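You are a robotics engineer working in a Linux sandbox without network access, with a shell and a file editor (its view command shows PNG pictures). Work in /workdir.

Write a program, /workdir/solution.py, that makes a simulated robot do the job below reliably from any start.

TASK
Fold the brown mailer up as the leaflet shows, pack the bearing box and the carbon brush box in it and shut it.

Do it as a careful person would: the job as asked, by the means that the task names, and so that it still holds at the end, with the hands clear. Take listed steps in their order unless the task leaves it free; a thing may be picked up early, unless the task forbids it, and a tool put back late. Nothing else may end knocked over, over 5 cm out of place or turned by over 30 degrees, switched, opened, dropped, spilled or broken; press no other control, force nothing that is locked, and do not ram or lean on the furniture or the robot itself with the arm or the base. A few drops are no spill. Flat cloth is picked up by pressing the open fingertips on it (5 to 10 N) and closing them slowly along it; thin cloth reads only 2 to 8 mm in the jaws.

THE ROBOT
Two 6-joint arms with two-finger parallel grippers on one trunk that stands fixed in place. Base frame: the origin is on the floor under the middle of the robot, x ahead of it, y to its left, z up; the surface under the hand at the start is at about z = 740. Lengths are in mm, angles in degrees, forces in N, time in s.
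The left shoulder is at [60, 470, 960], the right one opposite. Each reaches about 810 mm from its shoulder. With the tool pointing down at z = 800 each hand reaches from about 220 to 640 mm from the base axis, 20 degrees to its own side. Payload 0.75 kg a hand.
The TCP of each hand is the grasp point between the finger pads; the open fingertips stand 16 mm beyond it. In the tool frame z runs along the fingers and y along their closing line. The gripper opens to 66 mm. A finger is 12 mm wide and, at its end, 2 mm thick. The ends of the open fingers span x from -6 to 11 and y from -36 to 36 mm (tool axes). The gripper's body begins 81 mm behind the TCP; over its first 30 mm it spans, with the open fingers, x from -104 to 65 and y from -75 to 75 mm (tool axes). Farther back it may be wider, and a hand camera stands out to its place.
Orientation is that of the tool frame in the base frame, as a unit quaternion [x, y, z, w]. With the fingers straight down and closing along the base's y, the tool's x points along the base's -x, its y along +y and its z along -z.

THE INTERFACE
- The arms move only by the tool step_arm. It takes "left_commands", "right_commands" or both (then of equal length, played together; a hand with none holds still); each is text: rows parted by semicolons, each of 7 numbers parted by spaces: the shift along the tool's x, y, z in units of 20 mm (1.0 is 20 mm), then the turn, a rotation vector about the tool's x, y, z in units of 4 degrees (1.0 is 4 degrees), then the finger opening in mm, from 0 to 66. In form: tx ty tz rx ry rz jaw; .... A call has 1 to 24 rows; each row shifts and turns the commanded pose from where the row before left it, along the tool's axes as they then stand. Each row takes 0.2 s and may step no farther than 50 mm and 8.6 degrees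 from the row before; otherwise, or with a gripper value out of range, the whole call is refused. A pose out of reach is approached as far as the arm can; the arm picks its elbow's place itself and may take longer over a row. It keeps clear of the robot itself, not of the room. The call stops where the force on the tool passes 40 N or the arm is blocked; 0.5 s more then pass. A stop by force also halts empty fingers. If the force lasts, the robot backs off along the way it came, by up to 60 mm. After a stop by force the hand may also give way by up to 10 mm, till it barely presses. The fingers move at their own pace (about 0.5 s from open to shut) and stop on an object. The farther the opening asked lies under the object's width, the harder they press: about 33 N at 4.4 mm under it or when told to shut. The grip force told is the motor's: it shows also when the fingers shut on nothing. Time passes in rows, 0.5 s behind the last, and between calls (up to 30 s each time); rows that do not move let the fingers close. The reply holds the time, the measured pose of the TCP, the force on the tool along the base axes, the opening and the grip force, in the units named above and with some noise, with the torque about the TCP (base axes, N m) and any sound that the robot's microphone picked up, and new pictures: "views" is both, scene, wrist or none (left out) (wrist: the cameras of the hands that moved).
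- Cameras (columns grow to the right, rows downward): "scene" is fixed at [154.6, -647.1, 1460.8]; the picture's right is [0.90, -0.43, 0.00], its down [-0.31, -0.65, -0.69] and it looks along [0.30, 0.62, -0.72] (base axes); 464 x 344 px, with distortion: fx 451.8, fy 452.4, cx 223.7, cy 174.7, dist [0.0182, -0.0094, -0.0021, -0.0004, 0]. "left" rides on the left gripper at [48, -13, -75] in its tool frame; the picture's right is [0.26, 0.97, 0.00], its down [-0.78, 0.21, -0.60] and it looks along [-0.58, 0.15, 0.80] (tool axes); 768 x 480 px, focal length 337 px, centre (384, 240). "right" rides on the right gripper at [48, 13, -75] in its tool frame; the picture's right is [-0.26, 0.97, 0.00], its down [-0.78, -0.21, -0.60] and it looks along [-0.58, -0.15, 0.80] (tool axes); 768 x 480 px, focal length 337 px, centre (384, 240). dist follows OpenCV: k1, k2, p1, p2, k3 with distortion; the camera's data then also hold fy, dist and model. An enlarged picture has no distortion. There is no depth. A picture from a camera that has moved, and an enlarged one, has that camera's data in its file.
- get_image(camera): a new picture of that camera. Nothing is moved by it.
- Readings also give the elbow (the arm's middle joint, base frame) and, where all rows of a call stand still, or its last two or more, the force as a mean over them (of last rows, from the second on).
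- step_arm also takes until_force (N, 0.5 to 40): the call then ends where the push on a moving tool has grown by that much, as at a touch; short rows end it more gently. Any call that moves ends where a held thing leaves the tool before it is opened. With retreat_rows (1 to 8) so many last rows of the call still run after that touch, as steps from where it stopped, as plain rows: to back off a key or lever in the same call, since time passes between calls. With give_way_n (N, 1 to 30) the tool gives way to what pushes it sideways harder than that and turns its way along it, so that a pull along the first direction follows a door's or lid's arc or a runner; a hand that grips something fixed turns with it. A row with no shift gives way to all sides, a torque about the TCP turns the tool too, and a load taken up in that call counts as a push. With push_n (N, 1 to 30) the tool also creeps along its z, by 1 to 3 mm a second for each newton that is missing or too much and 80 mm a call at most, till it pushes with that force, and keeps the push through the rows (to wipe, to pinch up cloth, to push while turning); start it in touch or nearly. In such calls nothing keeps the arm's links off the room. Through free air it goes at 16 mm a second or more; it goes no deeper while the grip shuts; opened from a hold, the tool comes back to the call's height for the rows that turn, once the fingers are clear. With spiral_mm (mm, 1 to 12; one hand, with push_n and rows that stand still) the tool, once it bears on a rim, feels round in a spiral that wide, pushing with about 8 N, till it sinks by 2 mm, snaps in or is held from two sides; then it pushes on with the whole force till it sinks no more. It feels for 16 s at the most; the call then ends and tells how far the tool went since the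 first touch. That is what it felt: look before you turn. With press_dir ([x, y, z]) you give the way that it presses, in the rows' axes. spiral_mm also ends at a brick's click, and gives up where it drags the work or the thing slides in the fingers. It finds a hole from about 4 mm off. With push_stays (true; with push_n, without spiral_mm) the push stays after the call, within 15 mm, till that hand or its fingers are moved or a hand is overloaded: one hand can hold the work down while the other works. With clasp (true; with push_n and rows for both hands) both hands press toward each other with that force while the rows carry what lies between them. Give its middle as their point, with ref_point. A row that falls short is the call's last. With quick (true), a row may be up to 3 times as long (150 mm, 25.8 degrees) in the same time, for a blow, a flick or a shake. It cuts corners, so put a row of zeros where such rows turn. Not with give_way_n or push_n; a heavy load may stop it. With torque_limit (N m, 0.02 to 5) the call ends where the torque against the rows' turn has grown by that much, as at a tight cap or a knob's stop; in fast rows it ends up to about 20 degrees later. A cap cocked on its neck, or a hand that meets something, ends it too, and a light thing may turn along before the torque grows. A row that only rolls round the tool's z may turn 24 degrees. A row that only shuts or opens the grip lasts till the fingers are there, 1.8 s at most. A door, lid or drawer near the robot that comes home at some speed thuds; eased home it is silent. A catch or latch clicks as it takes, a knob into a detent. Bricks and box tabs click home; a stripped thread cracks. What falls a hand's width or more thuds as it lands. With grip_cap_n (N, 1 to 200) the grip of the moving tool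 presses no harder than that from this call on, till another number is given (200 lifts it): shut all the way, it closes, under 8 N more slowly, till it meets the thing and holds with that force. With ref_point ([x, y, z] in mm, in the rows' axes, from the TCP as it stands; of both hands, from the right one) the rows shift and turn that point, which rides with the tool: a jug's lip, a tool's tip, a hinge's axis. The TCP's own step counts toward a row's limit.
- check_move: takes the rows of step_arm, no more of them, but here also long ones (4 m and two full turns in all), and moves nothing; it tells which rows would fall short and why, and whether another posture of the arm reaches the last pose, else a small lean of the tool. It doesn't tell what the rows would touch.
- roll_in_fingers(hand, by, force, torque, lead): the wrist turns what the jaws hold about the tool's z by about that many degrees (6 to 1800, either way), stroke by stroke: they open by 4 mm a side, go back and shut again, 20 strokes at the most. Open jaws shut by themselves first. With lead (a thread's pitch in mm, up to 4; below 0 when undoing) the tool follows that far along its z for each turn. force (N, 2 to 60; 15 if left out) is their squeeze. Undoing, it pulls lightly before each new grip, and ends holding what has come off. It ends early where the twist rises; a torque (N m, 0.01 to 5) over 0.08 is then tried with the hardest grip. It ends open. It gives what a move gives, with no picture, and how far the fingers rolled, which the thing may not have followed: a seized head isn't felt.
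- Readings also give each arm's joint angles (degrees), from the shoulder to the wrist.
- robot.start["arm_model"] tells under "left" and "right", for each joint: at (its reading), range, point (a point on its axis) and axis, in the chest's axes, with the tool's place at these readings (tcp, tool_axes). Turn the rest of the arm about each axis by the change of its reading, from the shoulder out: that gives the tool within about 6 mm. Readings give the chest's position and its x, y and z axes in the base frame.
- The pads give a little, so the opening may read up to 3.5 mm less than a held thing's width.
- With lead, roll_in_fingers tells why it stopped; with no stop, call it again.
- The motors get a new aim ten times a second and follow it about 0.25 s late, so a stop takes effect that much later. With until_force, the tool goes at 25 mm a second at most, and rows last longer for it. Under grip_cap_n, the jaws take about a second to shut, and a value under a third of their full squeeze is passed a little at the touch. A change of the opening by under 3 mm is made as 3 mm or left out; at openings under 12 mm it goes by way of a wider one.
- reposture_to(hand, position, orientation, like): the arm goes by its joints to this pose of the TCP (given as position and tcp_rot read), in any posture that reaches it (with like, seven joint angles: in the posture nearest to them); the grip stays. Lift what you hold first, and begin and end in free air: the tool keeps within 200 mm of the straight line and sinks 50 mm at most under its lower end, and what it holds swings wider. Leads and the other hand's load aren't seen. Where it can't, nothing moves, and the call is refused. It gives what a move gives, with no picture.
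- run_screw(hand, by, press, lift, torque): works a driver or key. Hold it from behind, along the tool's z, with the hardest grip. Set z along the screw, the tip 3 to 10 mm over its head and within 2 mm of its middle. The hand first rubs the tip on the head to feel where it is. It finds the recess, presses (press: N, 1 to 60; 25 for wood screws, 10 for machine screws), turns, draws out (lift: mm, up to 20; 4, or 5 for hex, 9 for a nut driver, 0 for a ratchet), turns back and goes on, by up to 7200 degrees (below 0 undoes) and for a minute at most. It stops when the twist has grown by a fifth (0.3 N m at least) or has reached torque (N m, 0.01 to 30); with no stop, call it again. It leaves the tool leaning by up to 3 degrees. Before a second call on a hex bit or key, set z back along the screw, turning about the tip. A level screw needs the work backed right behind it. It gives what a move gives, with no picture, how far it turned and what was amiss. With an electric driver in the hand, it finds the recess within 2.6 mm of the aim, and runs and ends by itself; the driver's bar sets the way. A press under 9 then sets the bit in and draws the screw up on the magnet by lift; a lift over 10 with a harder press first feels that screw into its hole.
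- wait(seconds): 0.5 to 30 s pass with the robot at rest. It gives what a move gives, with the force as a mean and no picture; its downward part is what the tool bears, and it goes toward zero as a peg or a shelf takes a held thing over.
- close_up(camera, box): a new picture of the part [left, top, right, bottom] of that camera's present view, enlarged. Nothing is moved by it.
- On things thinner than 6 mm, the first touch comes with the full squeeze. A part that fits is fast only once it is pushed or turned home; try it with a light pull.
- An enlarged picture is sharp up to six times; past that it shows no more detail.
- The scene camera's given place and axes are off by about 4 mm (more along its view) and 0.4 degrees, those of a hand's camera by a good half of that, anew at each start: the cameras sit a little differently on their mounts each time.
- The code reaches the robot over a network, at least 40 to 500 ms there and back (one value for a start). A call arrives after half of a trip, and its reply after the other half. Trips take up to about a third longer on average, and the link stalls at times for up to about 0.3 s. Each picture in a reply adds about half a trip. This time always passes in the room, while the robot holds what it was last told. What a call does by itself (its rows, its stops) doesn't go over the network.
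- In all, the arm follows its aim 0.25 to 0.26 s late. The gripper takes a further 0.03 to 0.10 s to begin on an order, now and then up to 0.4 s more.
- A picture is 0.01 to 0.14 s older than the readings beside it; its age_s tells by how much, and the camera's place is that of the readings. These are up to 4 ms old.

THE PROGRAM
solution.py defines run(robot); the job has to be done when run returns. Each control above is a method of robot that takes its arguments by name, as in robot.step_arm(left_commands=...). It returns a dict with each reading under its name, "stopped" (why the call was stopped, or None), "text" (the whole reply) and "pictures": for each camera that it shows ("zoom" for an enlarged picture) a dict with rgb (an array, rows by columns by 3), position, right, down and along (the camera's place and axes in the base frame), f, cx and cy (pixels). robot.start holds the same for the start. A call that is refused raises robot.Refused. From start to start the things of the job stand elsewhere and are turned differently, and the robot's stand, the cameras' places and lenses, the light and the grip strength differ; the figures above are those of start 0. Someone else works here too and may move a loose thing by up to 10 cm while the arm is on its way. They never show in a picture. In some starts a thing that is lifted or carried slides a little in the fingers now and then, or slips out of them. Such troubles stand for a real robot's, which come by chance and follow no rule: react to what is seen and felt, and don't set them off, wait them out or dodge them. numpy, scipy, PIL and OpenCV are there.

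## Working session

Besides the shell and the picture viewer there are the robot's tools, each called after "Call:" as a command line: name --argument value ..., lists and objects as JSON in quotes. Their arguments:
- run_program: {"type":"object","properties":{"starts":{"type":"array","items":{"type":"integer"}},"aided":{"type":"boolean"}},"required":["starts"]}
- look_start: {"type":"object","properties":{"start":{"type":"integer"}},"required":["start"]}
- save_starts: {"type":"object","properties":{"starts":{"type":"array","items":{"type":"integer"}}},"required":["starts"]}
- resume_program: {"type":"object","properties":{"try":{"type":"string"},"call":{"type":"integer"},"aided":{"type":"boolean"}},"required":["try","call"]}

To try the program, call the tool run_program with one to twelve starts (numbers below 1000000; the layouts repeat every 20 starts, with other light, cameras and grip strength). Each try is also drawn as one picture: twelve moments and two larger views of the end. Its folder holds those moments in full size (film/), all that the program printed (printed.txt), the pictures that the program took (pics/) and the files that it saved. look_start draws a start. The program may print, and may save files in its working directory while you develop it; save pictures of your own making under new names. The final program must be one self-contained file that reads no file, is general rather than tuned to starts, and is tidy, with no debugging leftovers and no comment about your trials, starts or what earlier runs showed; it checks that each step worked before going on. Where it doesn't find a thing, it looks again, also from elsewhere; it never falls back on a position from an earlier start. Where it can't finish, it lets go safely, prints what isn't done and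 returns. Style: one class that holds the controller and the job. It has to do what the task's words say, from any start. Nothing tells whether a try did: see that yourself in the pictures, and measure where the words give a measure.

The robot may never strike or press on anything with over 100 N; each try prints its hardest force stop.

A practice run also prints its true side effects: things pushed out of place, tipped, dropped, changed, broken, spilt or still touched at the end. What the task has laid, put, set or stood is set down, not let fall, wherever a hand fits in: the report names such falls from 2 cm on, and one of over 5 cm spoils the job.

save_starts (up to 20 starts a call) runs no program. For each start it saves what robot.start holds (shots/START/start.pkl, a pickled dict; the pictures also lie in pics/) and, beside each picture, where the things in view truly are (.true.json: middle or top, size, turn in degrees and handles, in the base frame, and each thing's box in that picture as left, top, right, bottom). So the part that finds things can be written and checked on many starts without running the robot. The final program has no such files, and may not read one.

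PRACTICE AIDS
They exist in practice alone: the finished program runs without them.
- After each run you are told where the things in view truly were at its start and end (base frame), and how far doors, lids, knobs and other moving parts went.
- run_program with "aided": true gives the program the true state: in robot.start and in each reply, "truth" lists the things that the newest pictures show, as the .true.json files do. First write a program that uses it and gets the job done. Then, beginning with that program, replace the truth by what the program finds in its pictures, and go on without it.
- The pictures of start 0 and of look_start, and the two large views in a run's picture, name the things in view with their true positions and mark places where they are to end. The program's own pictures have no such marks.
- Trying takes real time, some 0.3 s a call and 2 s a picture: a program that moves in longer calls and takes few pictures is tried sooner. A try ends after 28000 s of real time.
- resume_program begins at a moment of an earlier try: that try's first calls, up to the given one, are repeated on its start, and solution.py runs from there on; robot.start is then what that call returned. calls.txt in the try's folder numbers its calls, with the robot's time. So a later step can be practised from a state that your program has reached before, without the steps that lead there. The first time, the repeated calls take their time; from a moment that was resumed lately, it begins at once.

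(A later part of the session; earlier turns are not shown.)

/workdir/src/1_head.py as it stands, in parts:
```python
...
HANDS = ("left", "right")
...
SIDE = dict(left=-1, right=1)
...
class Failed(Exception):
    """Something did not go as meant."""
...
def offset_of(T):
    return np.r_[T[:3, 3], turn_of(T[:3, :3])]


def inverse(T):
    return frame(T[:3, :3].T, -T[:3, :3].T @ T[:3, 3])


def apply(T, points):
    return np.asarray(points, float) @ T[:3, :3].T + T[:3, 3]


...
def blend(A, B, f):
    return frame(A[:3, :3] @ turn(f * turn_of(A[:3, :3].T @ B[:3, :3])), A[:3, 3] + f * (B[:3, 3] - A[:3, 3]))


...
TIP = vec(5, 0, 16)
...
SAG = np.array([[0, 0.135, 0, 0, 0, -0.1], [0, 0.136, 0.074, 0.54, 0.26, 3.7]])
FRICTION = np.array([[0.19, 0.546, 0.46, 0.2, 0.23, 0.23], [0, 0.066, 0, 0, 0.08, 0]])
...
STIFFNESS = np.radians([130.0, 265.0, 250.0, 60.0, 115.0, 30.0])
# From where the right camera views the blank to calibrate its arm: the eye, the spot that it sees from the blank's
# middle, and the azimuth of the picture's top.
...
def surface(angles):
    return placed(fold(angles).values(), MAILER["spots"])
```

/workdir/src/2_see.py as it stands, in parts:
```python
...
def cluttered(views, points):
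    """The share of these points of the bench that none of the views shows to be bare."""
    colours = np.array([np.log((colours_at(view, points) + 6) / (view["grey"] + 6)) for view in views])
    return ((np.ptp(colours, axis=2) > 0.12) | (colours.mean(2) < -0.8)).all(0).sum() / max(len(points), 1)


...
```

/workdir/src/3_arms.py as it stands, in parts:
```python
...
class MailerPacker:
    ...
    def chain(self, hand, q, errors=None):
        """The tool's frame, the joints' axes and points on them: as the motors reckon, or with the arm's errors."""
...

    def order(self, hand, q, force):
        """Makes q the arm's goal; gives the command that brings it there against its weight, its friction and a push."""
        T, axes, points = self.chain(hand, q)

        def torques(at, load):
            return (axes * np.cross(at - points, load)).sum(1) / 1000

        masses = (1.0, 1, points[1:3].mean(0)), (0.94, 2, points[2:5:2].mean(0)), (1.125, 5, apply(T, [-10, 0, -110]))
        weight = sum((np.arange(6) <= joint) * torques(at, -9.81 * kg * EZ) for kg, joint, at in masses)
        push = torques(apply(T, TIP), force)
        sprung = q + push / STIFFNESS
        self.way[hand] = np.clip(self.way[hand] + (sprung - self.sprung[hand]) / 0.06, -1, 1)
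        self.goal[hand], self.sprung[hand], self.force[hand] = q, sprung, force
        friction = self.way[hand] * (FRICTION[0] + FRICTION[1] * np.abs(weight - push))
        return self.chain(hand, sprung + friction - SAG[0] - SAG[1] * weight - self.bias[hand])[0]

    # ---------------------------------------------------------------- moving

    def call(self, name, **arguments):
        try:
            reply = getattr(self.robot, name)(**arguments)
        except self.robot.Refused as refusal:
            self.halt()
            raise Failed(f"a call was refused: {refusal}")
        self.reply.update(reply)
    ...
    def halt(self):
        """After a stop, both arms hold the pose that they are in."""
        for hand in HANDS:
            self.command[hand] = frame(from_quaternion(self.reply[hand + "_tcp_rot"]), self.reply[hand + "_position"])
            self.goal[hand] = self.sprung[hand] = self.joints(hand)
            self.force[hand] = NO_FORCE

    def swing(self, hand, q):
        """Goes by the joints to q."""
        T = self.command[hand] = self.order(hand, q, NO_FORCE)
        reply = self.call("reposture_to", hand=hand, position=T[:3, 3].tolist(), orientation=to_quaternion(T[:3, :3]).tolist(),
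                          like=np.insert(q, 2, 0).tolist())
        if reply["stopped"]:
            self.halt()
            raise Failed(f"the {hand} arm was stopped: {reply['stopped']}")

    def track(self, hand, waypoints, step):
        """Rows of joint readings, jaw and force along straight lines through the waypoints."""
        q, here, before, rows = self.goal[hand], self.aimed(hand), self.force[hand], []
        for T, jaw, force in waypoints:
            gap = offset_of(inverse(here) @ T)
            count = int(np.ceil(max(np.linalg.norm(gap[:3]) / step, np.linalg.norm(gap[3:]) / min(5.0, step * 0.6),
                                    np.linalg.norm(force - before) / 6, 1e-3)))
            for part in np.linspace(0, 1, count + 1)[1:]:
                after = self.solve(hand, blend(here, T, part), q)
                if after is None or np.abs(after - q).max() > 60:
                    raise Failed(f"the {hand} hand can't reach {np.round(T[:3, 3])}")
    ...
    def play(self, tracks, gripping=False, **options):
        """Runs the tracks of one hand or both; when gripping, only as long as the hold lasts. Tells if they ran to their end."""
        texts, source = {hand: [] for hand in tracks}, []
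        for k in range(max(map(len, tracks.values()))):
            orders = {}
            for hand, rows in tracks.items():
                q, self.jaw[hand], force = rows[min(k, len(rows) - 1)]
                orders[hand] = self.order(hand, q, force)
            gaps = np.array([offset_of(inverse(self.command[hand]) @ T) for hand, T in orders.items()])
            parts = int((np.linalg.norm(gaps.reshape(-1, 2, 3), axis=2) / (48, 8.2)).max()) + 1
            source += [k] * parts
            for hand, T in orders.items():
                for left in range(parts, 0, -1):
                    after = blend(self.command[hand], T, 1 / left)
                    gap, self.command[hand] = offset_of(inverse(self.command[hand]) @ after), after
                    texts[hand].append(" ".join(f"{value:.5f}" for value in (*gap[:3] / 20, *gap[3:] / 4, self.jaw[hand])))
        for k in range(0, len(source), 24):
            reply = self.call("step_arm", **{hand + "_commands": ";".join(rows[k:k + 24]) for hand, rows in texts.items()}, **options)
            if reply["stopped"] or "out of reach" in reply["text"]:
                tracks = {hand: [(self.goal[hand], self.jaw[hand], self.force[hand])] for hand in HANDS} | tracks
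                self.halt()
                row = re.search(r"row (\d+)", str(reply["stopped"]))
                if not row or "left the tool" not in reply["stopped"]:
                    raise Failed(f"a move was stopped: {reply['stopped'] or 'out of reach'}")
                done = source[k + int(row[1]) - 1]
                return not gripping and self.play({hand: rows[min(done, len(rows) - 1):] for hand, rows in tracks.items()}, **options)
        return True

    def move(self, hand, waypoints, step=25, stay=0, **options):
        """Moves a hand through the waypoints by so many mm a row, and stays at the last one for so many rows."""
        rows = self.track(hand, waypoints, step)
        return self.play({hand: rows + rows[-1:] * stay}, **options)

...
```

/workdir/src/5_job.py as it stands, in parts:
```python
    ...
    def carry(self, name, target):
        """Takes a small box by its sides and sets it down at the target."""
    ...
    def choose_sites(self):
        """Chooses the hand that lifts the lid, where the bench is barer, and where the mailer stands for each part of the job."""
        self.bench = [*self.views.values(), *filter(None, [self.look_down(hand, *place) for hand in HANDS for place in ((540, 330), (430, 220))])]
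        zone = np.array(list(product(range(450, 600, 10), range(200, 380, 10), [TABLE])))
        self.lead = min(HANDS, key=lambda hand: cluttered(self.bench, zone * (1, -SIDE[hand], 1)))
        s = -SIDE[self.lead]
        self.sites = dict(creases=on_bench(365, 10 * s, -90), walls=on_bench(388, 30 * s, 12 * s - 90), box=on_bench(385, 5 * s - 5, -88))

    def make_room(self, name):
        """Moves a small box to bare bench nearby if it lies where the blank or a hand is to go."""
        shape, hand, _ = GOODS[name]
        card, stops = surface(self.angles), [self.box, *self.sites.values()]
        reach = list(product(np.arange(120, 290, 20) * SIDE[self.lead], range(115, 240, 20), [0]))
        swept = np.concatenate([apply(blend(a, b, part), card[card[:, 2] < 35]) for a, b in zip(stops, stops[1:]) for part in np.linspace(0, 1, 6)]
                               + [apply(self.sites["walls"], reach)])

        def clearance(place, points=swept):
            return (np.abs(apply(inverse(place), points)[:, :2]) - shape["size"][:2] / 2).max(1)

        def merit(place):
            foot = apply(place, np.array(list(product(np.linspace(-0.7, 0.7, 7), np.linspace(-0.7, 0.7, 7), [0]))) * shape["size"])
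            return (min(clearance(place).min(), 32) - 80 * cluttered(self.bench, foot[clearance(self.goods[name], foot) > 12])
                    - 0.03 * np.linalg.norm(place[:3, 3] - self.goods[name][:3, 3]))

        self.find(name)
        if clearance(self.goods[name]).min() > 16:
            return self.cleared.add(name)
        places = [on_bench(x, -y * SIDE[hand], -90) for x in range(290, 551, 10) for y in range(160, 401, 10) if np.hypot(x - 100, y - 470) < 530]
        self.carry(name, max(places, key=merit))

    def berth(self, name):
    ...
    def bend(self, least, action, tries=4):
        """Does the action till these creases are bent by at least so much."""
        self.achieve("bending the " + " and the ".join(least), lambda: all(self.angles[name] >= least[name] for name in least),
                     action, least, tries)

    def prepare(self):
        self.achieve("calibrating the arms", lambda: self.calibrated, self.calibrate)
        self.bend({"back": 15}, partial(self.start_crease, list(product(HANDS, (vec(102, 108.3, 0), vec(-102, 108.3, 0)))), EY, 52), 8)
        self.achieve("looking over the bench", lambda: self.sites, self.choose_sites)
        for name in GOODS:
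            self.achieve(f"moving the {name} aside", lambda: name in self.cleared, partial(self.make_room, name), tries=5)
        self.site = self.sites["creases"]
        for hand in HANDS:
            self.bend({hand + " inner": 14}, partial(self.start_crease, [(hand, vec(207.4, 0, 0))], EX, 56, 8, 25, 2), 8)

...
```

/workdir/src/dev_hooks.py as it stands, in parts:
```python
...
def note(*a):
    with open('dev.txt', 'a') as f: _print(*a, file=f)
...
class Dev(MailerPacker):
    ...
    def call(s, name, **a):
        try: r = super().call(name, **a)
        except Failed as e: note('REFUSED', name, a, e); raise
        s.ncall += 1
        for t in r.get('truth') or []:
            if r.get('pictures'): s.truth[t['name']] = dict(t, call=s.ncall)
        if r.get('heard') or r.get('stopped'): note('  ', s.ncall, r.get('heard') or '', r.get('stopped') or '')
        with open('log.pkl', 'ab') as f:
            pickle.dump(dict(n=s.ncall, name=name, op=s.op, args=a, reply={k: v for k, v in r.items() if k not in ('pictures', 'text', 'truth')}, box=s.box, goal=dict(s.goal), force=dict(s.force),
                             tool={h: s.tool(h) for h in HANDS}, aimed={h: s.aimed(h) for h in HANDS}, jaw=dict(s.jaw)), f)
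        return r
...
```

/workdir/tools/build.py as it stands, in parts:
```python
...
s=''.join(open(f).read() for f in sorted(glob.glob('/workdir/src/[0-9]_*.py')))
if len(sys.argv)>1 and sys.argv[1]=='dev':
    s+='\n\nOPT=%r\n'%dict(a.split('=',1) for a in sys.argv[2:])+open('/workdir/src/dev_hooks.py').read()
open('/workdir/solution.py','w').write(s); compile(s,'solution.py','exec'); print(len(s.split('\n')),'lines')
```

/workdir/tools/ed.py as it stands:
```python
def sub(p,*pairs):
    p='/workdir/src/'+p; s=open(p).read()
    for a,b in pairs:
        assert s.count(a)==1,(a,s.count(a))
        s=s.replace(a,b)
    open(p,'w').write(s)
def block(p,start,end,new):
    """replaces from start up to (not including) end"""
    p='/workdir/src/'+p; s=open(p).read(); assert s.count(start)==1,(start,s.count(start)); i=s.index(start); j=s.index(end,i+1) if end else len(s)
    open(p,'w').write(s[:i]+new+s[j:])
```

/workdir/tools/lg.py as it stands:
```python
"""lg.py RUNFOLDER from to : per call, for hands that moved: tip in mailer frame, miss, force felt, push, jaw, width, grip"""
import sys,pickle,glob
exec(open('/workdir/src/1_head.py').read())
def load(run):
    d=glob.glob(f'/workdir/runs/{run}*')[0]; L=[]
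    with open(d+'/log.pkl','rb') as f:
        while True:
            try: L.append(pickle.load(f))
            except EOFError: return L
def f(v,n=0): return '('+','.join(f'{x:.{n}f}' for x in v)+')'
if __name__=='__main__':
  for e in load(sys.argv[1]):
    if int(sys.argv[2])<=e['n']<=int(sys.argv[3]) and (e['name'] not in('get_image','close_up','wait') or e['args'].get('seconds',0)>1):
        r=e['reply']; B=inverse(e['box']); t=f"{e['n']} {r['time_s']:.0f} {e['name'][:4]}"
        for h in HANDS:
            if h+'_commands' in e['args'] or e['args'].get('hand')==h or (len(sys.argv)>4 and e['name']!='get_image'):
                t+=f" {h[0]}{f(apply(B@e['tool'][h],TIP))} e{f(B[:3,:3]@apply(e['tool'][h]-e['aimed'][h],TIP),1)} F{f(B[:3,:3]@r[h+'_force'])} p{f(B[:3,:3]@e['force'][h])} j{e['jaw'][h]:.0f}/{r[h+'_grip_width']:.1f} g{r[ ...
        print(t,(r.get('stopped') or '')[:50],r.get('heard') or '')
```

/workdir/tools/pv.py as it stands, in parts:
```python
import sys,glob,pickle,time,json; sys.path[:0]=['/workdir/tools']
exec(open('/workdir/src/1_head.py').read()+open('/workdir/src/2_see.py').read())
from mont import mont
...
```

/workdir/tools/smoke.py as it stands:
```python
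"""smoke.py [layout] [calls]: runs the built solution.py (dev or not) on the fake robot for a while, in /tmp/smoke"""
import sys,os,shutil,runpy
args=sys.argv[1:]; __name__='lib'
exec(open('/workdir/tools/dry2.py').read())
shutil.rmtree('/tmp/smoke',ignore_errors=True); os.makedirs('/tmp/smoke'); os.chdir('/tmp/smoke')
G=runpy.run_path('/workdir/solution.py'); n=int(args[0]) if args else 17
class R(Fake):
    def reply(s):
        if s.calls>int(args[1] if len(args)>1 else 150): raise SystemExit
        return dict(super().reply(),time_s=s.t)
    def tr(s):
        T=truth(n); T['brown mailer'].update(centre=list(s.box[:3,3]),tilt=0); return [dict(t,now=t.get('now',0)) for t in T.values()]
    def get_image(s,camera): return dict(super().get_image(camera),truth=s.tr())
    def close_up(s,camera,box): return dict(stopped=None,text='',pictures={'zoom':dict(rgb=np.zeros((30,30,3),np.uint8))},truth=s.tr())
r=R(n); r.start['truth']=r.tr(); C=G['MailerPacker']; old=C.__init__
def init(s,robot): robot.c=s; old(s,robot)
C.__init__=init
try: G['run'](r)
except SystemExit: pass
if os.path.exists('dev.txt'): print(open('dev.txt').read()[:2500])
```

View /workdir/view/m.png

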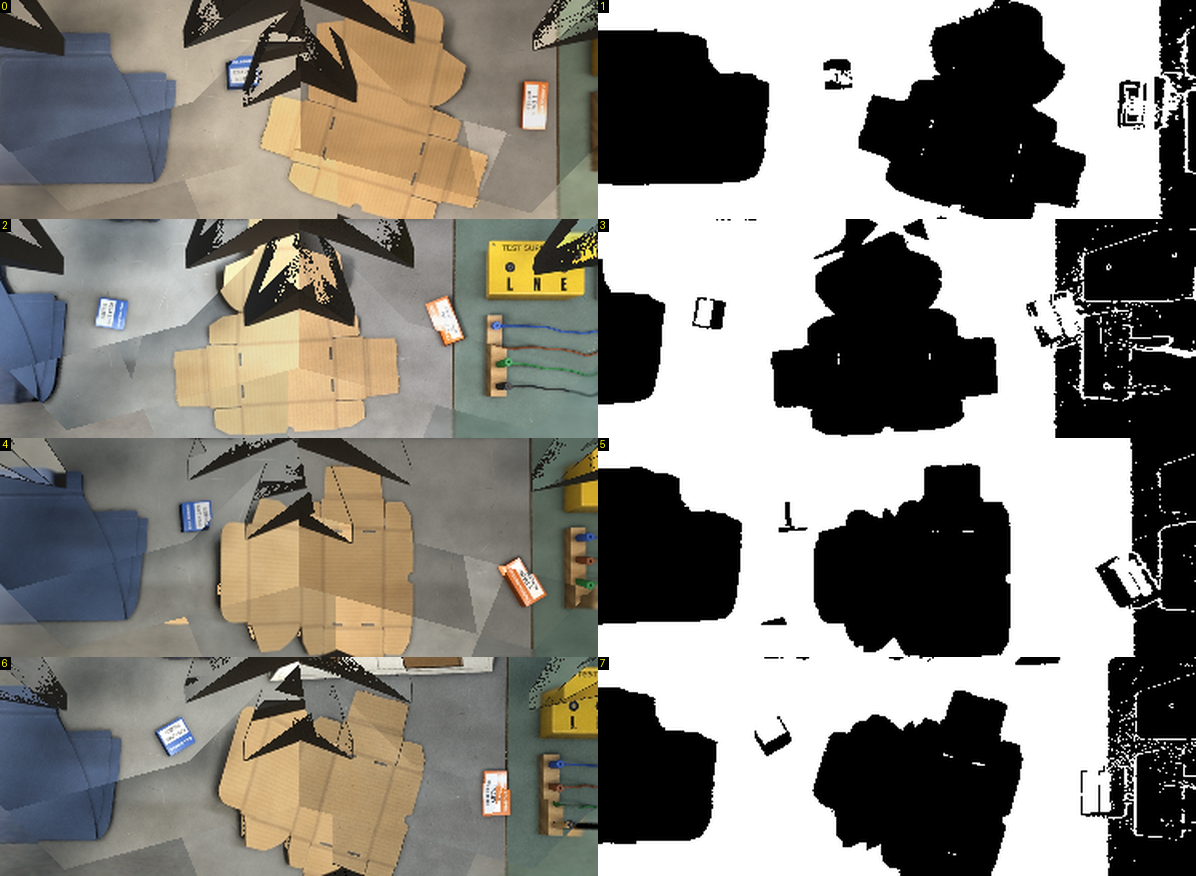

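```bash
cd /workdir; python3 tools/lg.py 065_start17 95 104 all | cut -c1-210; python3 tools/lg.py 065_start6 146 153 all | cut -c1-210; grep -h "left the tool" runs/06[0-3]*/printed.txt | head -3
```

```text
95 129 step l(-106,61,20) e(-3.9,-4.0,0.1) F(3,6,24) p(0,-4,-34) j56/60.2 g6 r(228,-13,268) e(1.1,-2.4,1.4) F(-0,1,-0) p(0,0,0) j66/66.0 g0  
96 131 step l(-106,61,22) e(-4.3,-3.3,0.2) F(-1,5,38) p(0,-4,-36) j55/58.5 g10 r(228,-13,268) e(1.1,-2.4,1.5) F(-1,1,-1) p(0,0,0) j66/66.0 g0  
97 132 step l(-107,60,20) e(-5.1,-2.7,-2.7) F(1,1,2) p(0,-4,-29) j53/51.2 g0 r(228,-13,267) e(1.1,-2.6,1.2) F(0,-1,-1) p(0,0,0) j66/66.0 g0 stopped in row 2 (left hand): the force on the too 
98 133 step l(-104,62,30) e(3.2,2.3,10.3) F(2,1,-2) p(0,0,0) j63/63.2 g0 r(228,-13,267) e(-0.1,0.1,0.1) F(0,-1,0) p(0,0,0) j66/66.0 g0  
99 135 step l(-102,62,43) e(5.2,2.4,11.3) F(3,2,-2) p(0,0,0) j63/63.2 g0 r(228,-13,268) e(-0.1,0.1,0.1) F(1,-0,-1) p(0,0,0) j66/66.0 g0  
100 137 step l(-104,18,133) e(2.8,1.3,8.8) F(2,2,-2) p(0,0,0) j63/63.2 g0 r(228,-13,268) e(-0.1,0.2,0.2) F(-0,-1,0) p(0,0,0) j66/66.0 g0  
101 141 repo l(-227,12,267) e(0.6,-0.7,0.9) F(1,4,-1) p(0,0,0) j63/63.2 g0 r(228,-13,268) e(-0.1,0.3,0.2) F(-0,-0,-0) p(0,0,0) j66/66.0 g0  
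102 142 step l(-227,12,268) e(0.2,-0.9,2.1) F(1,2,0) p(0,0,0) j66/66.0 g0 r(228,-13,268) e(-0.1,0.3,0.2) F(-0,0,-0) p(0,0,0) j66/66.0 g0  
146 230 step l(-17,241,271) e(-4.4,0.0,4.9) F(-0,1,0) p(0,0,0) j66/66.0 g0 r(-104,56,21) e(-2.1,-6.4,-1.9) F(1,10,33) p(0,-4,-38) j51/53.5 g9  
147 232 step l(-17,241,271) e(-4.4,-0.1,4.9) F(-0,-0,-0) p(0,0,0) j66/66.0 g0 r(-105,57,22) e(-2.8,-5.6,-0.8) F(-1,0,7) p(0,0,-14) j58/55.8 g0 stopped in row 2 (right hand): the force on the to 
148 233 step l(-17,241,271) e(0.0,0.1,-0.0) F(1,0,0) p(0,0,0) j66/66.0 g0 r(-103,62,29) e(1.9,4.6,6.8) F(-0,-0,-3) p(0,0,0) j66/66.0 g0  
149 235 step l(-17,241,271) e(0.0,0.1,-0.0) F(-0,-1,0) p(0,0,0) j66/66.0 g0 r(-102,59,40) e(2.9,2.3,6.7) F(2,3,-3) p(0,0,0) j66/66.0 g0  
150 237 step l(-17,241,271) e(0.0,0.1,-0.0) F(0,-1,-1) p(0,0,0) j66/66.0 g0 r(-103,11,131) e(2.1,0.8,6.9) F(2,3,-2) p(0,0,0) j66/66.0 g0  
151 239 repo l(-17,241,271) e(0.0,0.0,0.0) F(0,-0,-0) p(0,0,0) j66/66.0 g0 r(-17,-212,267) e(0.8,0.7,0.6) F(4,-1,-1) p(0,0,0) j66/66.0 g0  
152 240 step l(-17,241,271) e(0.0,0.1,-0.0) F(1,0,0) p(0,0,0) j66/66.0 g0 r(-18,-213,267) e(0.4,0.4,0.7) F(2,-1,-1) p(0,0,0) j66/66.0 g0  
core.Slipped: the move was stopped: stopped in row 16 (right hand): the held thing left the tool; the commanded pose is now the measured one
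```

```bash
cd /workdir; python3 - <<'E'
exec(open('tools/ed.py').read())
block('3_arms.py','    def order(self, hand, q, force):','    # ---------------------------------------------------------------- moving','''    def order(self, hand, q, force):
        """Makes q the arm's goal; gives the command that brings it there against its weight, its friction and a push."""
        T, axes, points = self.chain(hand, q)

        def levers(at):
            return np.cross(axes, at - points) / 1000

        masses = (1.0, 1, points[1:3].mean(0)), (0.94, 2, points[2:5:2].mean(0)), (1.125, 5, apply(T, [-10, 0, -110]))
        weight = sum((np.arange(6) <= joint) * -9.81 * kg * levers(at)[:, 2] for kg, joint, at in masses)
        push = levers(apply(T, TIP)) @ force
        sprung = q + push / STIFFNESS
        self.way[hand] = np.clip(self.way[hand] + (sprung - self.sprung[hand]) / 0.06, -1, 1)
        self.goal[hand], self.sprung[hand], self.force[hand] = q, sprung, force
        friction = self.way[hand] * (FRICTION[0] + FRICTION[1] * np.abs(weight - push))
        reading = force + np.linalg.lstsq(np.c_[levers(apply(T, TIP)), axes], friction * STIFFNESS, rcond=0.01)[0][:3]
        excess = np.clip((np.linalg.norm(reading) - MOST_READING) / (np.linalg.norm(force) + 1e-9), 0, 0.5)
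        return self.chain(hand, sprung + friction - excess * push / STIFFNESS - SAG[0] - SAG[1] * weight - self.bias[hand])[0]

''')
sub('1_head.py',('''# From where the right camera''','''# The force reading, friction included, that a push is kept under.
MOST_READING = 36.0
# From where the right camera'''))
block('3_arms.py','''            if reply["stopped"] or "out of reach"''','''        return True

    def move''','''            if reply["stopped"]:
                tracks = {hand: [(self.goal[hand], self.jaw[hand], self.force[hand])] for hand in HANDS} | tracks
                self.halt()
                row = re.search(r"row (\\d+)", reply["stopped"])
                if not row or "left the tool" not in reply["stopped"]:
                    raise Failed(f"a move was stopped: {reply['stopped']}")
                done = source[k + int(row[1]) - 1]
                return not gripping and self.play({hand: rows[min(done, len(rows) - 1):] for hand, rows in tracks.items()}, **options)
            if "out of reach" in reply["text"]:
                if gripping and len(source) <= k + 24:
                    return False
                self.command = {hand: self.sent[hand] for hand in HANDS}
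                raise Failed("a move was out of reach")
''')
E
grep -n "def play" -A36 src/3_arms.py | head -5; grep -rh "out of reach" runs/0*/printed.txt | head -5 | cut -c1-500
```

```text
138:    def play(self, tracks, gripping=False, **options):
139-        """Runs the tracks of one hand or both; when gripping, only as long as the hold lasts. Tells if they ran to their end."""
140-        texts, source = {hand: [] for hand in tracks}, []
141-        for k in range(max(map(len, tracks.values()))):
142-            orders = {}
SHORT right hand out of reach, approached as far as the arm can: row 4 (row 4: the arm would meet the robot's body; short by 6.0 mm and 1.0 degrees)
SHORT right hand out of reach, approached as far as the arm can: row 1 (row 1: the arm would meet the robot's body; short by 7.0 mm and 1.0 degrees)
SHORT right hand out of reach, approached as far as the arm can: row 1 (row 1: the arm would meet the robot's body; short by 5.0 mm and 1.0 degrees)
    raise Failed("the move was stopped: " + str(reply["stopped"] or "out of reach"))
    raise Failed("the move was stopped: " + str(reply["stopped"] or "out of reach"))
```

```bash
cd /workdir; python3 - <<'E'
exec(open('tools/ed.py').read())
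block('3_arms.py','    def play(self, tracks','    def move(self','''    def play(self, tracks, gripping=False, **options):
        """Runs the tracks of one hand or both; when gripping, only as long as the hold lasts. Tells if they ran to their end."""
        texts, sources, commands = {hand: [] for hand in tracks}, [], []
        for k in range(max(map(len, tracks.values()))):
            orders = {}
            for hand, rows in tracks.items():
                q, self.jaw[hand], force = rows[min(k, len(rows) - 1)]
                orders[hand] = self.order(hand, q, force)
            gaps = np.array([offset_of(inverse(self.command[hand]) @ T) for hand, T in orders.items()])
            for left in range(int((np.linalg.norm(gaps.reshape(-1, 2, 3), axis=2) / (48, 8.2)).max()) + 1, 0, -1):
                for hand, T in orders.items():
                    after = blend(self.command[hand], T, 1 / left)
                    gap, self.command[hand] = offset_of(inverse(self.command[hand]) @ after), after
                    texts[hand].append(" ".join(f"{value:.5f}" for value in (*gap[:3] / 20, *gap[3:] / 4, self.jaw[hand])))
                sources.append(k)
                commands.append(dict(self.command))
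        for k in range(0, len(sources), 24):
            reply = self.call("step_arm", **{hand + "_commands": ";".join(rows[k:k + 24]) for hand, rows in texts.items()}, **options)
            if reply["stopped"] or "out of reach" in reply["text"]:
                tracks = {hand: [(self.goal[hand], self.jaw[hand], self.force[hand])] for hand in HANDS} | tracks
                self.halt()
                if not reply["stopped"]:
                    self.command = commands[:k + 24][-1]
                    raise Failed("a move was out of reach")
                row = re.search(r"row (\\d+)", reply["stopped"])
                if not row or "left the tool" not in reply["stopped"]:
                    raise Failed(f"a move was stopped: {reply['stopped']}")
                done = sources[k + int(row[1]) - 1]
                return not gripping and self.play({hand: rows[min(done, len(rows) - 1):] for hand, rows in tracks.items()}, **options)
        return True

''')
sub('5_job.py',
('''        self.lead = min(HANDS, key=lambda hand: cluttered(self.bench, zone * (1, -SIDE[hand], 1)))
''','''        card = apply(self.box, surface(self.angles))

        def clutter(hand):
            points = zone * (1, -SIDE[hand], 1)
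            return cluttered(self.bench, points[np.linalg.norm((points[:, None] - card)[..., :2], axis=2).min(1) > 30])

        self.lead = min(HANDS, key=clutter)
'''),
('''        if clearance(self.goods[name]).min() > 16:
            return self.cleared.add(name)
''',''),
('''        self.carry(name, max(places, key=merit))
''','''        best = max(places, key=merit)
        if clearance(self.goods[name]).min() > 16 or merit(best) < merit(self.goods[name]) + 4:
            return self.cleared.add(name)
        self.carry(name, best)
'''),
('''self.bend({"back": 15}''','''self.bend({"back": 13}'''))
sub('dev_hooks.py',('''        if r.get('heard') or r.get('stopped'): note(''','''        if 'out of reach' in r.get('text', ''): note('  ', s.ncall, r['text'][r['text'].index('out of reach'):][:200].split('\\n')[0])
        if r.get('heard') or r.get('stopped'): note('''))
E
python3 tools/build.py dev truth=1; python3 tools/smoke.py 17 110 | tail -3; export OMP_NUM_THREADS=1; python3 tools/dry2.py 2 2 2>&1 | head -8
```

```text
1444 lines
  look 136 t203 (348,23,-87) off(-0.1,-0.1,-0.0) B-0/-0
[136] start_crease B try2

layout 2 [ 340. -144. -105.]
 calibrate [] 124s {'swing': 59, 'q5': 38, 'strain': 23, 'apart': 79} [ 338. -144. -105.]  
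 choose_sites [] 30s {'swing': 99, 'q5': 46, 'strain': -82, 'apart': 316} [ 338. -144. -105.]  right
 make_room [] 38s {'swing': 99, 'q5': 34, 'strain': -18, 'apart': 395} [ 338. -144. -105.]   bear->[540. 180. -90.]
 drag [] 32s {'swing': 84, 'q5': 19, 'strain': -28, 'apart': 190} [365. -10. -90.]  
 drag [] 25s {'swing': 69, 'q5': 24, 'strain': -45, 'apart': 234} [ 388.  -30. -102.]  
 side_wall ['left outer'] 76s {'swing': 20, 'q5': 28, 'strain': -39, 'apart': 2} [385. -10. -88.] {'left top': 9} 
 lock_side [] 25s {'swing': 23, 'q5': 56, 'strain': -42, 'apart': 239} [385. -10. -88.] {'left top': 9} 
```

Call:
run_program --starts '[17,2,3,18]' --aided true

```text
start 17: the program ran to its end; ended at 1288 s after 763 calls; force stops 3, the hardest at 40 N; side effects: none; picture: runs/066_start17/film.png
truly, at the start (base frame, mm): brown mailer middle [345.0, 23.0, 741.0], turned -87.0 degrees; bearing box middle [443.0, 352.0, 749.0], turned 171.0 degrees; brown mailer inside top [349.0, 24.0, 743.0], turned -87.0 degrees; carbon brush box middle [431.0, -275.0, 748.0], turned 22.0 degrees; brown mailer right outer wall middle [352.0, -97.0, 741.0], turned to -0.0 degrees (shut 90.0, open 0.0); brown mailer right wall top middle [354.0, -128.0, 741.0], turned to 0.0 degrees (shut 90.0, open 0.0); brown mailer right inner wall middle [356.0, -159.0, 741.0], turned to 0.0 degrees (shut 90.0, open 0.0); brown mailer right front ear middle [269.0, -96.0, 741.0], turned to -0.0 degrees (shut 90.0, open 0.0); brown mailer right back ear middle [434.0, -86.0, 741.0], turned to 0.0 degrees (shut 90.0, open 0.0); brown mailer front wall middle [262.0, 19.0, 741.0], turned to 0.0 degrees (shut 90.0, open 0.0); brown mailer back wall middle [429.0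, 28.0, 741.0], turned to -0.0 degrees (shut 90.0, open 0.0); brown mailer left inner wall middle [335.0, 205.0, 741.0], turned to 0.0 degrees (shut 90.0, open 0.0); brown mailer right lid wing middle [518.0, -69.0, 741.0], turned to 0.0 degrees (shut 90.0, open 0.0); brown mailer left wall top middle [337.0, 175.0, 741.0], turned to 0.0 degrees (shut 90.0, open 0.0); brown mailer left back ear middle [421.0, 143.0, 741.0], turned to 0.0 degrees (shut 90.0, open 0.0); brown mailer left outer wall middle [338.0, 144.0, 741.0], turned to -0.0 degrees (shut 90.0, open 0.0)
truly, at the end (base frame, mm): brown mailer middle [381.0, -12.0, 741.0], turned -88.0 degrees; bearing box middle [422.0, 395.0, 749.0], turned -89.0 degrees; brown mailer inside top [385.0, -12.0, 743.0], turned -88.0 degrees; carbon brush box middle [431.0, -275.0, 748.0], turned 22.0 degrees; brown mailer right lid wing middle [445.0, -112.0, 853.0], turned to -0.1 degrees (shut 90.0, open 0.0); brown mailer left lid wing middle [439.0, 92.0, 853.0], turned to 1.0 degrees (shut 90.0, open 0.0); brown mailer left inner wall middle [378.0, 93.0, 806.0], turned to 36.5 degrees (shut 90.0, open 0.0); brown mailer left wall top middle [378.0, 115.0, 787.0], turned to 56.6 degrees (shut 90.0, open 0.0); green plug middle [348.0, -368.0, 770.0], turned -90.0 degrees; black plug middle [310.0, -368.0, 770.0], turned -90.0 degrees; brown plug middle [386.0, -368.0, 770.0], turned -90.0 degrees; brown mailer right inner wall middle [386.0, -192.0, 752.0], turned to 21.5 degrees (shut 90.0, open 0.0); blue plug middle [424.0, -368.0, 770.0], turned -90.0 degrees; brown mailer tuck flap middle [446.0, -10.0, 930.0], turned to -0.0 degrees (shut 90.0, open 0.0); brown mailer right front ear middle [352.0, -103.0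, 768.0], turned to 89.6 degrees (shut 90.0, open 0.0); brown mailer left outer wall middle [378.0, 99.0, 763.0], turned to 50.3 degrees (shut 90.0, open 0.0)
truly, parts that move: brown mailer right outer wall turns from 90 (shut) to 0 (open) degrees: -0 at the start, -0.2 to 3.7 on the way, 0.1 at the end; brown mailer right wall top turns from 90 (shut) to 0 (open) degrees: 0 at the start, 0 to 13.6 on the way, 0.6 at the end; brown mailer right inner wall turns from 90 (shut) to 0 (open) degrees: 0 at the start, 0 to 48.3 on the way, 21.5 at the end; brown mailer right front ear turns from 90 (shut) to 0 (open) degrees: -0 at the start, -59.8 to 154.7 on the way, 89.6 at the end; brown mailer right back ear turns from 90 (shut) to 0 (open) degrees: 0 at the start, -29.6 to 154.1 on the way, 87.4 at the end; brown mailer front wall turns from 90 (shut) to 0 (open) degrees: 0 at the start, 0 to 155.3 on the way, 90.1 at the end; brown mailer back wall turns from 90 (shut) to 0 (open) degrees: -0 at the start, -0 to 148.8 on the way, 87.6 at the end; brown mailer left inner wall turns from 90 (shut) to 0 (open) degrees: 0 at the start, 0 to 65.4 on the way, 36.5 at the end
Trouble: a move was stopped: stopped in row 8 (left hand): the force on the tool passed its limit at 40 N (the readings are from after the stop); the commanded pose is now the measured one
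Trouble: a move was stopped: stopped in row 8 (left hand): the force on the tool passed its limit at 40 N (the readings are from after the stop); the commanded pose is now the measured one
Trouble: a move was stopped: stopped in row 8 (left hand): the force on the tool passed its limit at 40 N (the readings are from after the stop); the commanded pose is now the measured one
Stopped, as bending the left outer and the left top and the left inner didn't work. Not done: rolling the side walls over, packing the two boxes, shutting the lid.

start 2: the program ran to its end; ended at 1354 s after 886 calls; force stops 4, the hardest at 41 N; side effects: none; picture: runs/066_start2/film.png
truly, at the start (base frame, mm): brown mailer middle [340.0, -144.0, 741.0], turned -105.0 degrees; bearing box middle [415.0, 164.0, 749.0], turned -87.0 degrees; brown mailer inside top [344.0, -145.0, 743.0], turned -105.0 degrees; carbon brush box middle [417.0, -440.0, 748.0], turned 177.0 degrees; brown mailer left inner wall middle [388.0, 32.0, 741.0], turned to 0.0 degrees (shut 90.0, open 0.0); brown mailer left wall top middle [380.0, 2.0, 741.0], turned to 0.0 degrees (shut 90.0, open 0.0); brown mailer left outer wall middle [372.0, -27.0, 741.0], turned to -0.0 degrees (shut 90.0, open 0.0); brown mailer left front ear middle [291.0, -11.0, 741.0], turned to -0.0 degrees (shut 90.0, open 0.0); brown mailer right back ear middle [389.0, -277.0, 741.0], turned to 0.0 degrees (shut 90.0, open 0.0); brown mailer right outer wall middle [308.0, -261.0, 741.0], turned to -0.0 degrees (shut 90.0, open 0.0); brown mailer right wall top middle [300.0, -290.0, 741.0], turned to 0.0 degrees (shut 90.0, open 0.0); brown mailer right inner wall middle [292.0, -320.0, 741.0],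 turned to 0.0 degrees (shut 90.0, open 0.0); brown mailer left back ear middle [450.0, -55.0, 741.0], turned to 0.0 degrees (shut 90.0, open 0.0); brown mailer right lid wing middle [475.0, -287.0, 741.0], turned to 0.0 degrees (shut 90.0, open 0.0); brown mailer back wall middle [421.0, -166.0, 741.0], turned to -0.0 degrees (shut 90.0, open 0.0); brown mailer right front ear middle [230.0, -233.0, 741.0], turned to -0.0 degrees (shut 90.0, open 0.0)
truly, at the end (base frame, mm): brown mailer middle [376.0, -24.0, 741.0], turned -90.0 degrees; brown mailer inside top [380.0, -24.0, 743.0], turned -90.0 degrees; carbon brush box middle [417.0, -440.0, 748.0], turned 177.0 degrees; brown mailer right lid wing middle [437.0, -126.0, 853.0], turned to 0.5 degrees (shut 90.0, open 0.0); brown mailer left lid wing middle [438.0, 78.0, 853.0], turned to -0.1 degrees (shut 90.0, open 0.0); brown mailer left inner wall middle [377.0, 81.0, 806.0], turned to 38.1 degrees (shut 90.0, open 0.0); brown mailer left wall top middle [377.0, 104.0, 787.0], turned to 55.5 degrees (shut 90.0, open 0.0); brown mailer right inner wall middle [375.0, -204.0, 751.0], turned to 19.7 degrees (shut 90.0, open 0.0); brown mailer tuck flap middle [441.0, -24.0, 930.0], turned to -0.0 degrees (shut 90.0, open 0.0); brown mailer right front ear middle [344.0, -114.0, 768.0], turned to 89.2 degrees (shut 90.0, open 0.0); brown mailer right wall top middle [376.0, -175.0, 742.0], turned to 0.2 degrees (shut 90.0, open 0.0); brown mailer left outer wall middle [377.0, 87.0, 763.0], turned to 50.3 degrees (shut 90.0, open 0.0); brown mailer left front ear middle [345.0, 66.0, 768.0], turned to 92.2 degrees (shut 90.0, open 0.0); brown mailer right back ear middle [409.0, -116.0, 769.0], turned to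 84.6 degrees (shut 90.0, open 0.0); brown mailer right outer wall middle [376.0, -145.0, 742.0], turned to 0.4 degrees (shut 90.0, open 0.0); brown mailer left back ear middle [410.0, 65.0, 769.0], turned to 91.8 degrees (shut 90.0, open 0.0)
truly, parts that move: brown mailer left inner wall turns from 90 (shut) to 0 (open) degrees: 0 at the start, 0 to 68.5 on the way, 38.1 at the end; brown mailer left wall top turns from 90 (shut) to 0 (open) degrees: 0 at the start, -0.2 to 97.9 on the way, 55.5 at the end; brown mailer left outer wall turns from 90 (shut) to 0 (open) degrees: -0 at the start, -6.3 to 90.5 on the way, 50.3 at the end; brown mailer left front ear turns from 90 (shut) to 0 (open) degrees: -0 at the start, -70.4 to 158.6 on the way, 92.2 at the end; brown mailer right back ear turns from 90 (shut) to 0 (open) degrees: 0 at the start, -30.2 to 147.9 on the way, 84.6 at the end; brown mailer right outer wall turns from 90 (shut) to 0 (open) degrees: -0 at the start, -3.8 to 1.7 on the way, 0.4 at the end; brown mailer right wall top turns from 90 (shut) to 0 (open) degrees: 0 at the start, 0 to 14.4 on the way, 0.2 at the end; brown mailer right inner wall turns from 90 (shut) to 0 (open) degrees: 0 at the start, 0 to 50.3 on the way, 19.7 at the end
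Trouble: a move was stopped: stopped in row 6 (left hand): the force on the tool passed its limit at 41 N (the readings are from after the stop); the commanded pose is now the measured one
Trouble: a move was stopped: stopped in row 8 (left hand): the force on the tool passed its limit at 41 N (the readings are from after the stop); the commanded pose is now the measured one
Trouble: a move was stopped: stopped in row 8 (left hand): the force on the tool passed its limit at 40 N (the readings are from after the stop); the commanded pose is now the measured one
Trouble: a move was stopped: stopped in row 8 (left hand): the force on the tool passed its limit at 40 N (the readings are from after the stop); the commanded pose is now the measured one
Stopped, as bending the left outer and the left top and the left inner didn't work. Not done: rolling the side walls over, packing the two boxes, shutting the lid.

start 3: the program ran to its end; ended at 1401 s after 937 calls; force stops 1, the hardest at 40 N; side effects: none; picture: runs/066_start3/film.png
truly, at the start (base frame, mm): brown mailer middle [400.0, -139.0, 741.0], turned -92.0 degrees; bearing box middle [515.0, 159.0, 749.0], turned -105.0 degrees; brown mailer inside top [404.0, -139.0, 743.0], turned -92.0 degrees; carbon brush box middle [510.0, -423.0, 748.0], turned -62.0 degrees; brown mailer right inner wall middle [393.0, -321.0, 741.0], turned to 0.0 degrees (shut 90.0, open 0.0); brown mailer right wall top middle [394.0, -291.0, 741.0], turned to 0.0 degrees (shut 90.0, open 0.0); brown mailer right outer wall middle [395.0, -260.0, 741.0], turned to -0.0 degrees (shut 90.0, open 0.0); brown mailer right back ear middle [478.0, -257.0, 741.0], turned to 0.0 degrees (shut 90.0, open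 0.0); brown mailer right front ear middle [313.0, -250.0, 741.0], turned to -0.0 degrees (shut 90.0, open 0.0); brown mailer left inner wall middle [407.0, 43.0, 741.0], turned to 0.0 degrees (shut 90.0, open 0.0); brown mailer left wall top middle [405.0, 13.0, 741.0], turned to 0.0 degrees (shut 90.0, open 0.0); brown mailer left front ear middle [321.0, -21.0, 741.0], turned to -0.0 degrees (shut 90.0, open 0.0); brown mailer left outer wall middle [404.0, -18.0, 741.0], turned to -0.0 degrees (shut 90.0, open 0.0); brown mailer right lid wing middle [563.0, -247.0, 741.0], turned to 0.0 degrees (shut 90.0, open 0.0); green plug middle [398.0, -568.0, 770.0], turned -90.0 degrees; brown plug middle [436.0, -568.0, 770.0], turned -90.0 degrees
truly, at the end (base frame, mm): brown mailer middle [375.0, -26.0, 741.0], turned -89.0 degrees; brown mailer inside top [379.0, -26.0, 743.0], turned -89.0 degrees; carbon brush box middle [510.0, -423.0, 748.0], turned -62.0 degrees; brown mailer right lid wing middle [439.0, -127.0, 852.0], turned to 0.3 degrees (shut 90.0, open 0.0); brown mailer left lid wing middle [437.0, 77.0, 852.0], turned to 0.1 degrees (shut 90.0, open 0.0); brown mailer left inner wall middle [374.0, 84.0, 808.0], turned to 73.9 degrees (shut 90.0, open 0.0); brown mailer left wall top middle [374.0, 104.0, 787.0], turned to 15.5 degrees (shut 90.0, open 0.0); brown mailer right inner wall middle [378.0, -206.0, 752.0], turned to 19.9 degrees (shut 90.0, open 0.0); brown mailer tuck flap middle [443.0, -25.0, 930.0], turned to -0.0 degrees (shut 90.0, open 0.0); brown mailer left outer wall middle [374.0, 85.0, 763.0], turned to 51.0 degrees (shut 90.0, open 0.0); brown mailer right front ear middle [344.0, -116.0, 769.0], turned to 89.3 degrees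 (shut 90.0, open 0.0); brown mailer right wall top middle [377.0, -177.0, 742.0], turned to 0.3 degrees (shut 90.0, open 0.0); brown mailer left front ear middle [342.0, 64.0, 769.0], turned to 89.8 degrees (shut 90.0, open 0.0); brown mailer right back ear middle [409.0, -116.0, 769.0], turned to 88.5 degrees (shut 90.0, open 0.0); brown mailer left back ear middle [407.0, 65.0, 769.0], turned to 89.7 degrees (shut 90.0, open 0.0); brown mailer right outer wall middle [377.0, -147.0, 742.0], turned to 0.8 degrees (shut 90.0, open 0.0)
truly, parts that move: brown mailer right inner wall turns from 90 (shut) to 0 (open) degrees: 0 at the start, 0 to 50.6 on the way, 19.9 at the end; brown mailer right wall top turns from 90 (shut) to 0 (open) degrees: 0 at the start, 0 to 13.5 on the way, 0.3 at the end; brown mailer right outer wall turns from 90 (shut) to 0 (open) degrees: -0 at the start, -3.7 to 1.9 on the way, 0.8 at the end; brown mailer right back ear turns from 90 (shut) to 0 (open) degrees: 0 at the start, -30.3 to 153.7 on the way, 88.5 at the end; brown mailer right front ear turns from 90 (shut) to 0 (open) degrees: -0 at the start, -32.6 to 156.1 on the way, 89.3 at the end; brown mailer left inner wall turns from 90 (shut) to 0 (open) degrees: 0 at the start, 0 to 124.9 on the way, 73.9 at the end; brown mailer left wall top turns from 90 (shut) to 0 (open) degrees: 0 at the start, -12.9 to 97.6 on the way, 15.5 at the end; brown mailer left front ear turns from 90 (shut) to 0 (open) degrees: -0 at the start, -32.6 to 155.5 on the way, 89.8 at the end
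Trouble: a move was stopped: stopped in row 8 (left hand): the force on the tool passed its limit at 40 N (the readings are from after the stop); the commanded pose is now the measured one
Stopped, as bending the left outer and the left top and the left inner didn't work. Not done: rolling the side walls over, packing the two boxes, shutting the lid.

start 18: the program ran to its end; ended at 252 s after 209 calls; force stops 0; side effects: none; picture: runs/066_start18/film.png
truly, at the start (base frame, mm): brown mailer middle [348.0, 139.0, 741.0], turned -93.0 degrees; bearing box middle [470.0, 332.0, 749.0], turned 39.0 degrees; brown mailer inside top [352.0, 139.0, 743.0], turned -93.0 degrees; carbon brush box middle [353.0, -198.0, 748.0], turned 93.0 degrees; brown mailer left inner wall middle [356.0, 321.0, 741.0], turned to 0.0 degrees (shut 90.0, open 0.0); brown mailer left wall top middle [355.0, 291.0, 741.0], turned to 0.0 degrees (shut 90.0, open 0.0); brown mailer left outer wall middle [353.0, 260.0, 741.0], turned to -0.0 degrees (shut 90.0, open 0.0); brown mailer left back ear middle [436.0, 250.0, 741.0], turned to 0.0 degrees (shut 90.0, open 0.0); brown mailer right front ear middle [261.0, 28.0, 741.0], turned to -0.0 degrees (shut 90.0, open 0.0); brown mailer right wall top middle [341.0, -12.0, 741.0], turned to 0.0 degrees (shut 90.0, open 0.0); brown mailer right outer wall middle [343.0, 18.0, 741.0], turned to -0.0 degrees (shut 90.0, open 0.0); brown mailer right inner wall middle [340.0, -43.0, 741.0], turned to 0.0 degrees (shut 90.0, open 0.0); brown mailer left front ear middle [271.0, 258.0, 741.0], turned to -0.0 degrees (shut 90.0, open 0.0); brown mailer left lid wing middle [520.0, 234.0, 741.0], turned to 0.0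 degrees (shut 90.0, open 0.0); brown mailer right back ear middle [426.0, 21.0, 741.0], turned to 0.0 degrees (shut 90.0, open 0.0); brown mailer front wall middle [265.0, 143.0, 741.0], turned to 0.0 degrees (shut 90.0, open 0.0)
truly, at the end (base frame, mm): brown mailer middle [339.0, 141.0, 742.0], turned -92.0 degrees; bearing box middle [470.0, 332.0, 749.0], turned 39.0 degrees; brown mailer inside top [343.0, 141.0, 743.0], turned -92.0 degrees; carbon brush box middle [353.0, -198.0, 748.0], turned 93.0 degrees; brown mailer left inner wall middle [346.0, 323.0, 742.0], turned to 0.0 degrees (shut 90.0, open 0.0); brown mailer left wall top middle [345.0, 293.0, 742.0], turned to 0.1 degrees (shut 90.0, open 0.0); brown mailer left outer wall middle [344.0, 262.0, 741.0], turned to -0.0 degrees (shut 90.0, open 0.0); brown mailer left back ear middle [425.0, 252.0, 748.0], turned to 0.4 degrees (shut 90.0, open 0.0); brown mailer left front ear middle [261.0, 258.0, 742.0], turned to 1.3 degrees (shut 90.0, open 0.0); green plug middle [348.0, -368.0, 770.0], turned -90.0 degrees; brown mailer right inner wall middle [333.0, -41.0, 742.0], turned to -0.0 degrees (shut 90.0, open 0.0); black plug middle [310.0, -368.0, 770.0], turned -90.0 degrees; brown plug middle [386.0, -368.0, 770.0], turned -90.0 degrees; brown mailer left lid wing middle [508.0, 237.0, 766.0], turned to -0.0 degrees (shut 90.0, open 0.0); blue plug middle [424.0, -368.0, 770.0], turned -90.0 degrees; brown mailer right wall top middle [334.0, -11.0, 742.0], turned to -0.0 degrees (shut 90.0, open 0.0)
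truly, parts that move: brown mailer left inner wall turns from 90 (shut) to 0 (open) degrees: 0 at the start, 0 to 0 on the way, 0 at the end; brown mailer left wall top turns from 90 (shut) to 0 (open) degrees: 0 at the start, 0 to 0.1 on the way, 0.1 at the end; brown mailer left outer wall turns from 90 (shut) to 0 (open) degrees: -0 at the start, -0 to 1.8 on the way, -0 at the end; brown mailer left back ear turns from 90 (shut) to 0 (open) degrees: 0 at the start, 0 to 7.7 on the way, 0.4 at the end; brown mailer right front ear turns from 90 (shut) to 0 (open) degrees: -0 at the start, -0 to -0 on the way, -0 at the end; brown mailer right wall top turns from 90 (shut) to 0 (open) degrees: 0 at the start, 0 to 0 on the way, -0 at the end; brown mailer right outer wall turns from 90 (shut) to 0 (open) degrees: -0 at the start, -0 to -0 on the way, 0 at the end; brown mailer right inner wall turns from 90 (shut) to 0 (open) degrees: 0 at the start, 0 to 0 on the way, -0 at the end
Trouble: the bearing box is no longer where it was
Trouble: the bearing box is no longer where it was
Trouble: the bearing box is no longer where it was
Trouble: the bearing box is no longer where it was
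Trouble: the bearing box is no longer where it was
Stopped, as moving the bearing box aside didn't work. Not done: starting the creases, raising the front and back walls, turning the ears in, rolling the side walls over, packing the two boxes, shutting the lid.
```

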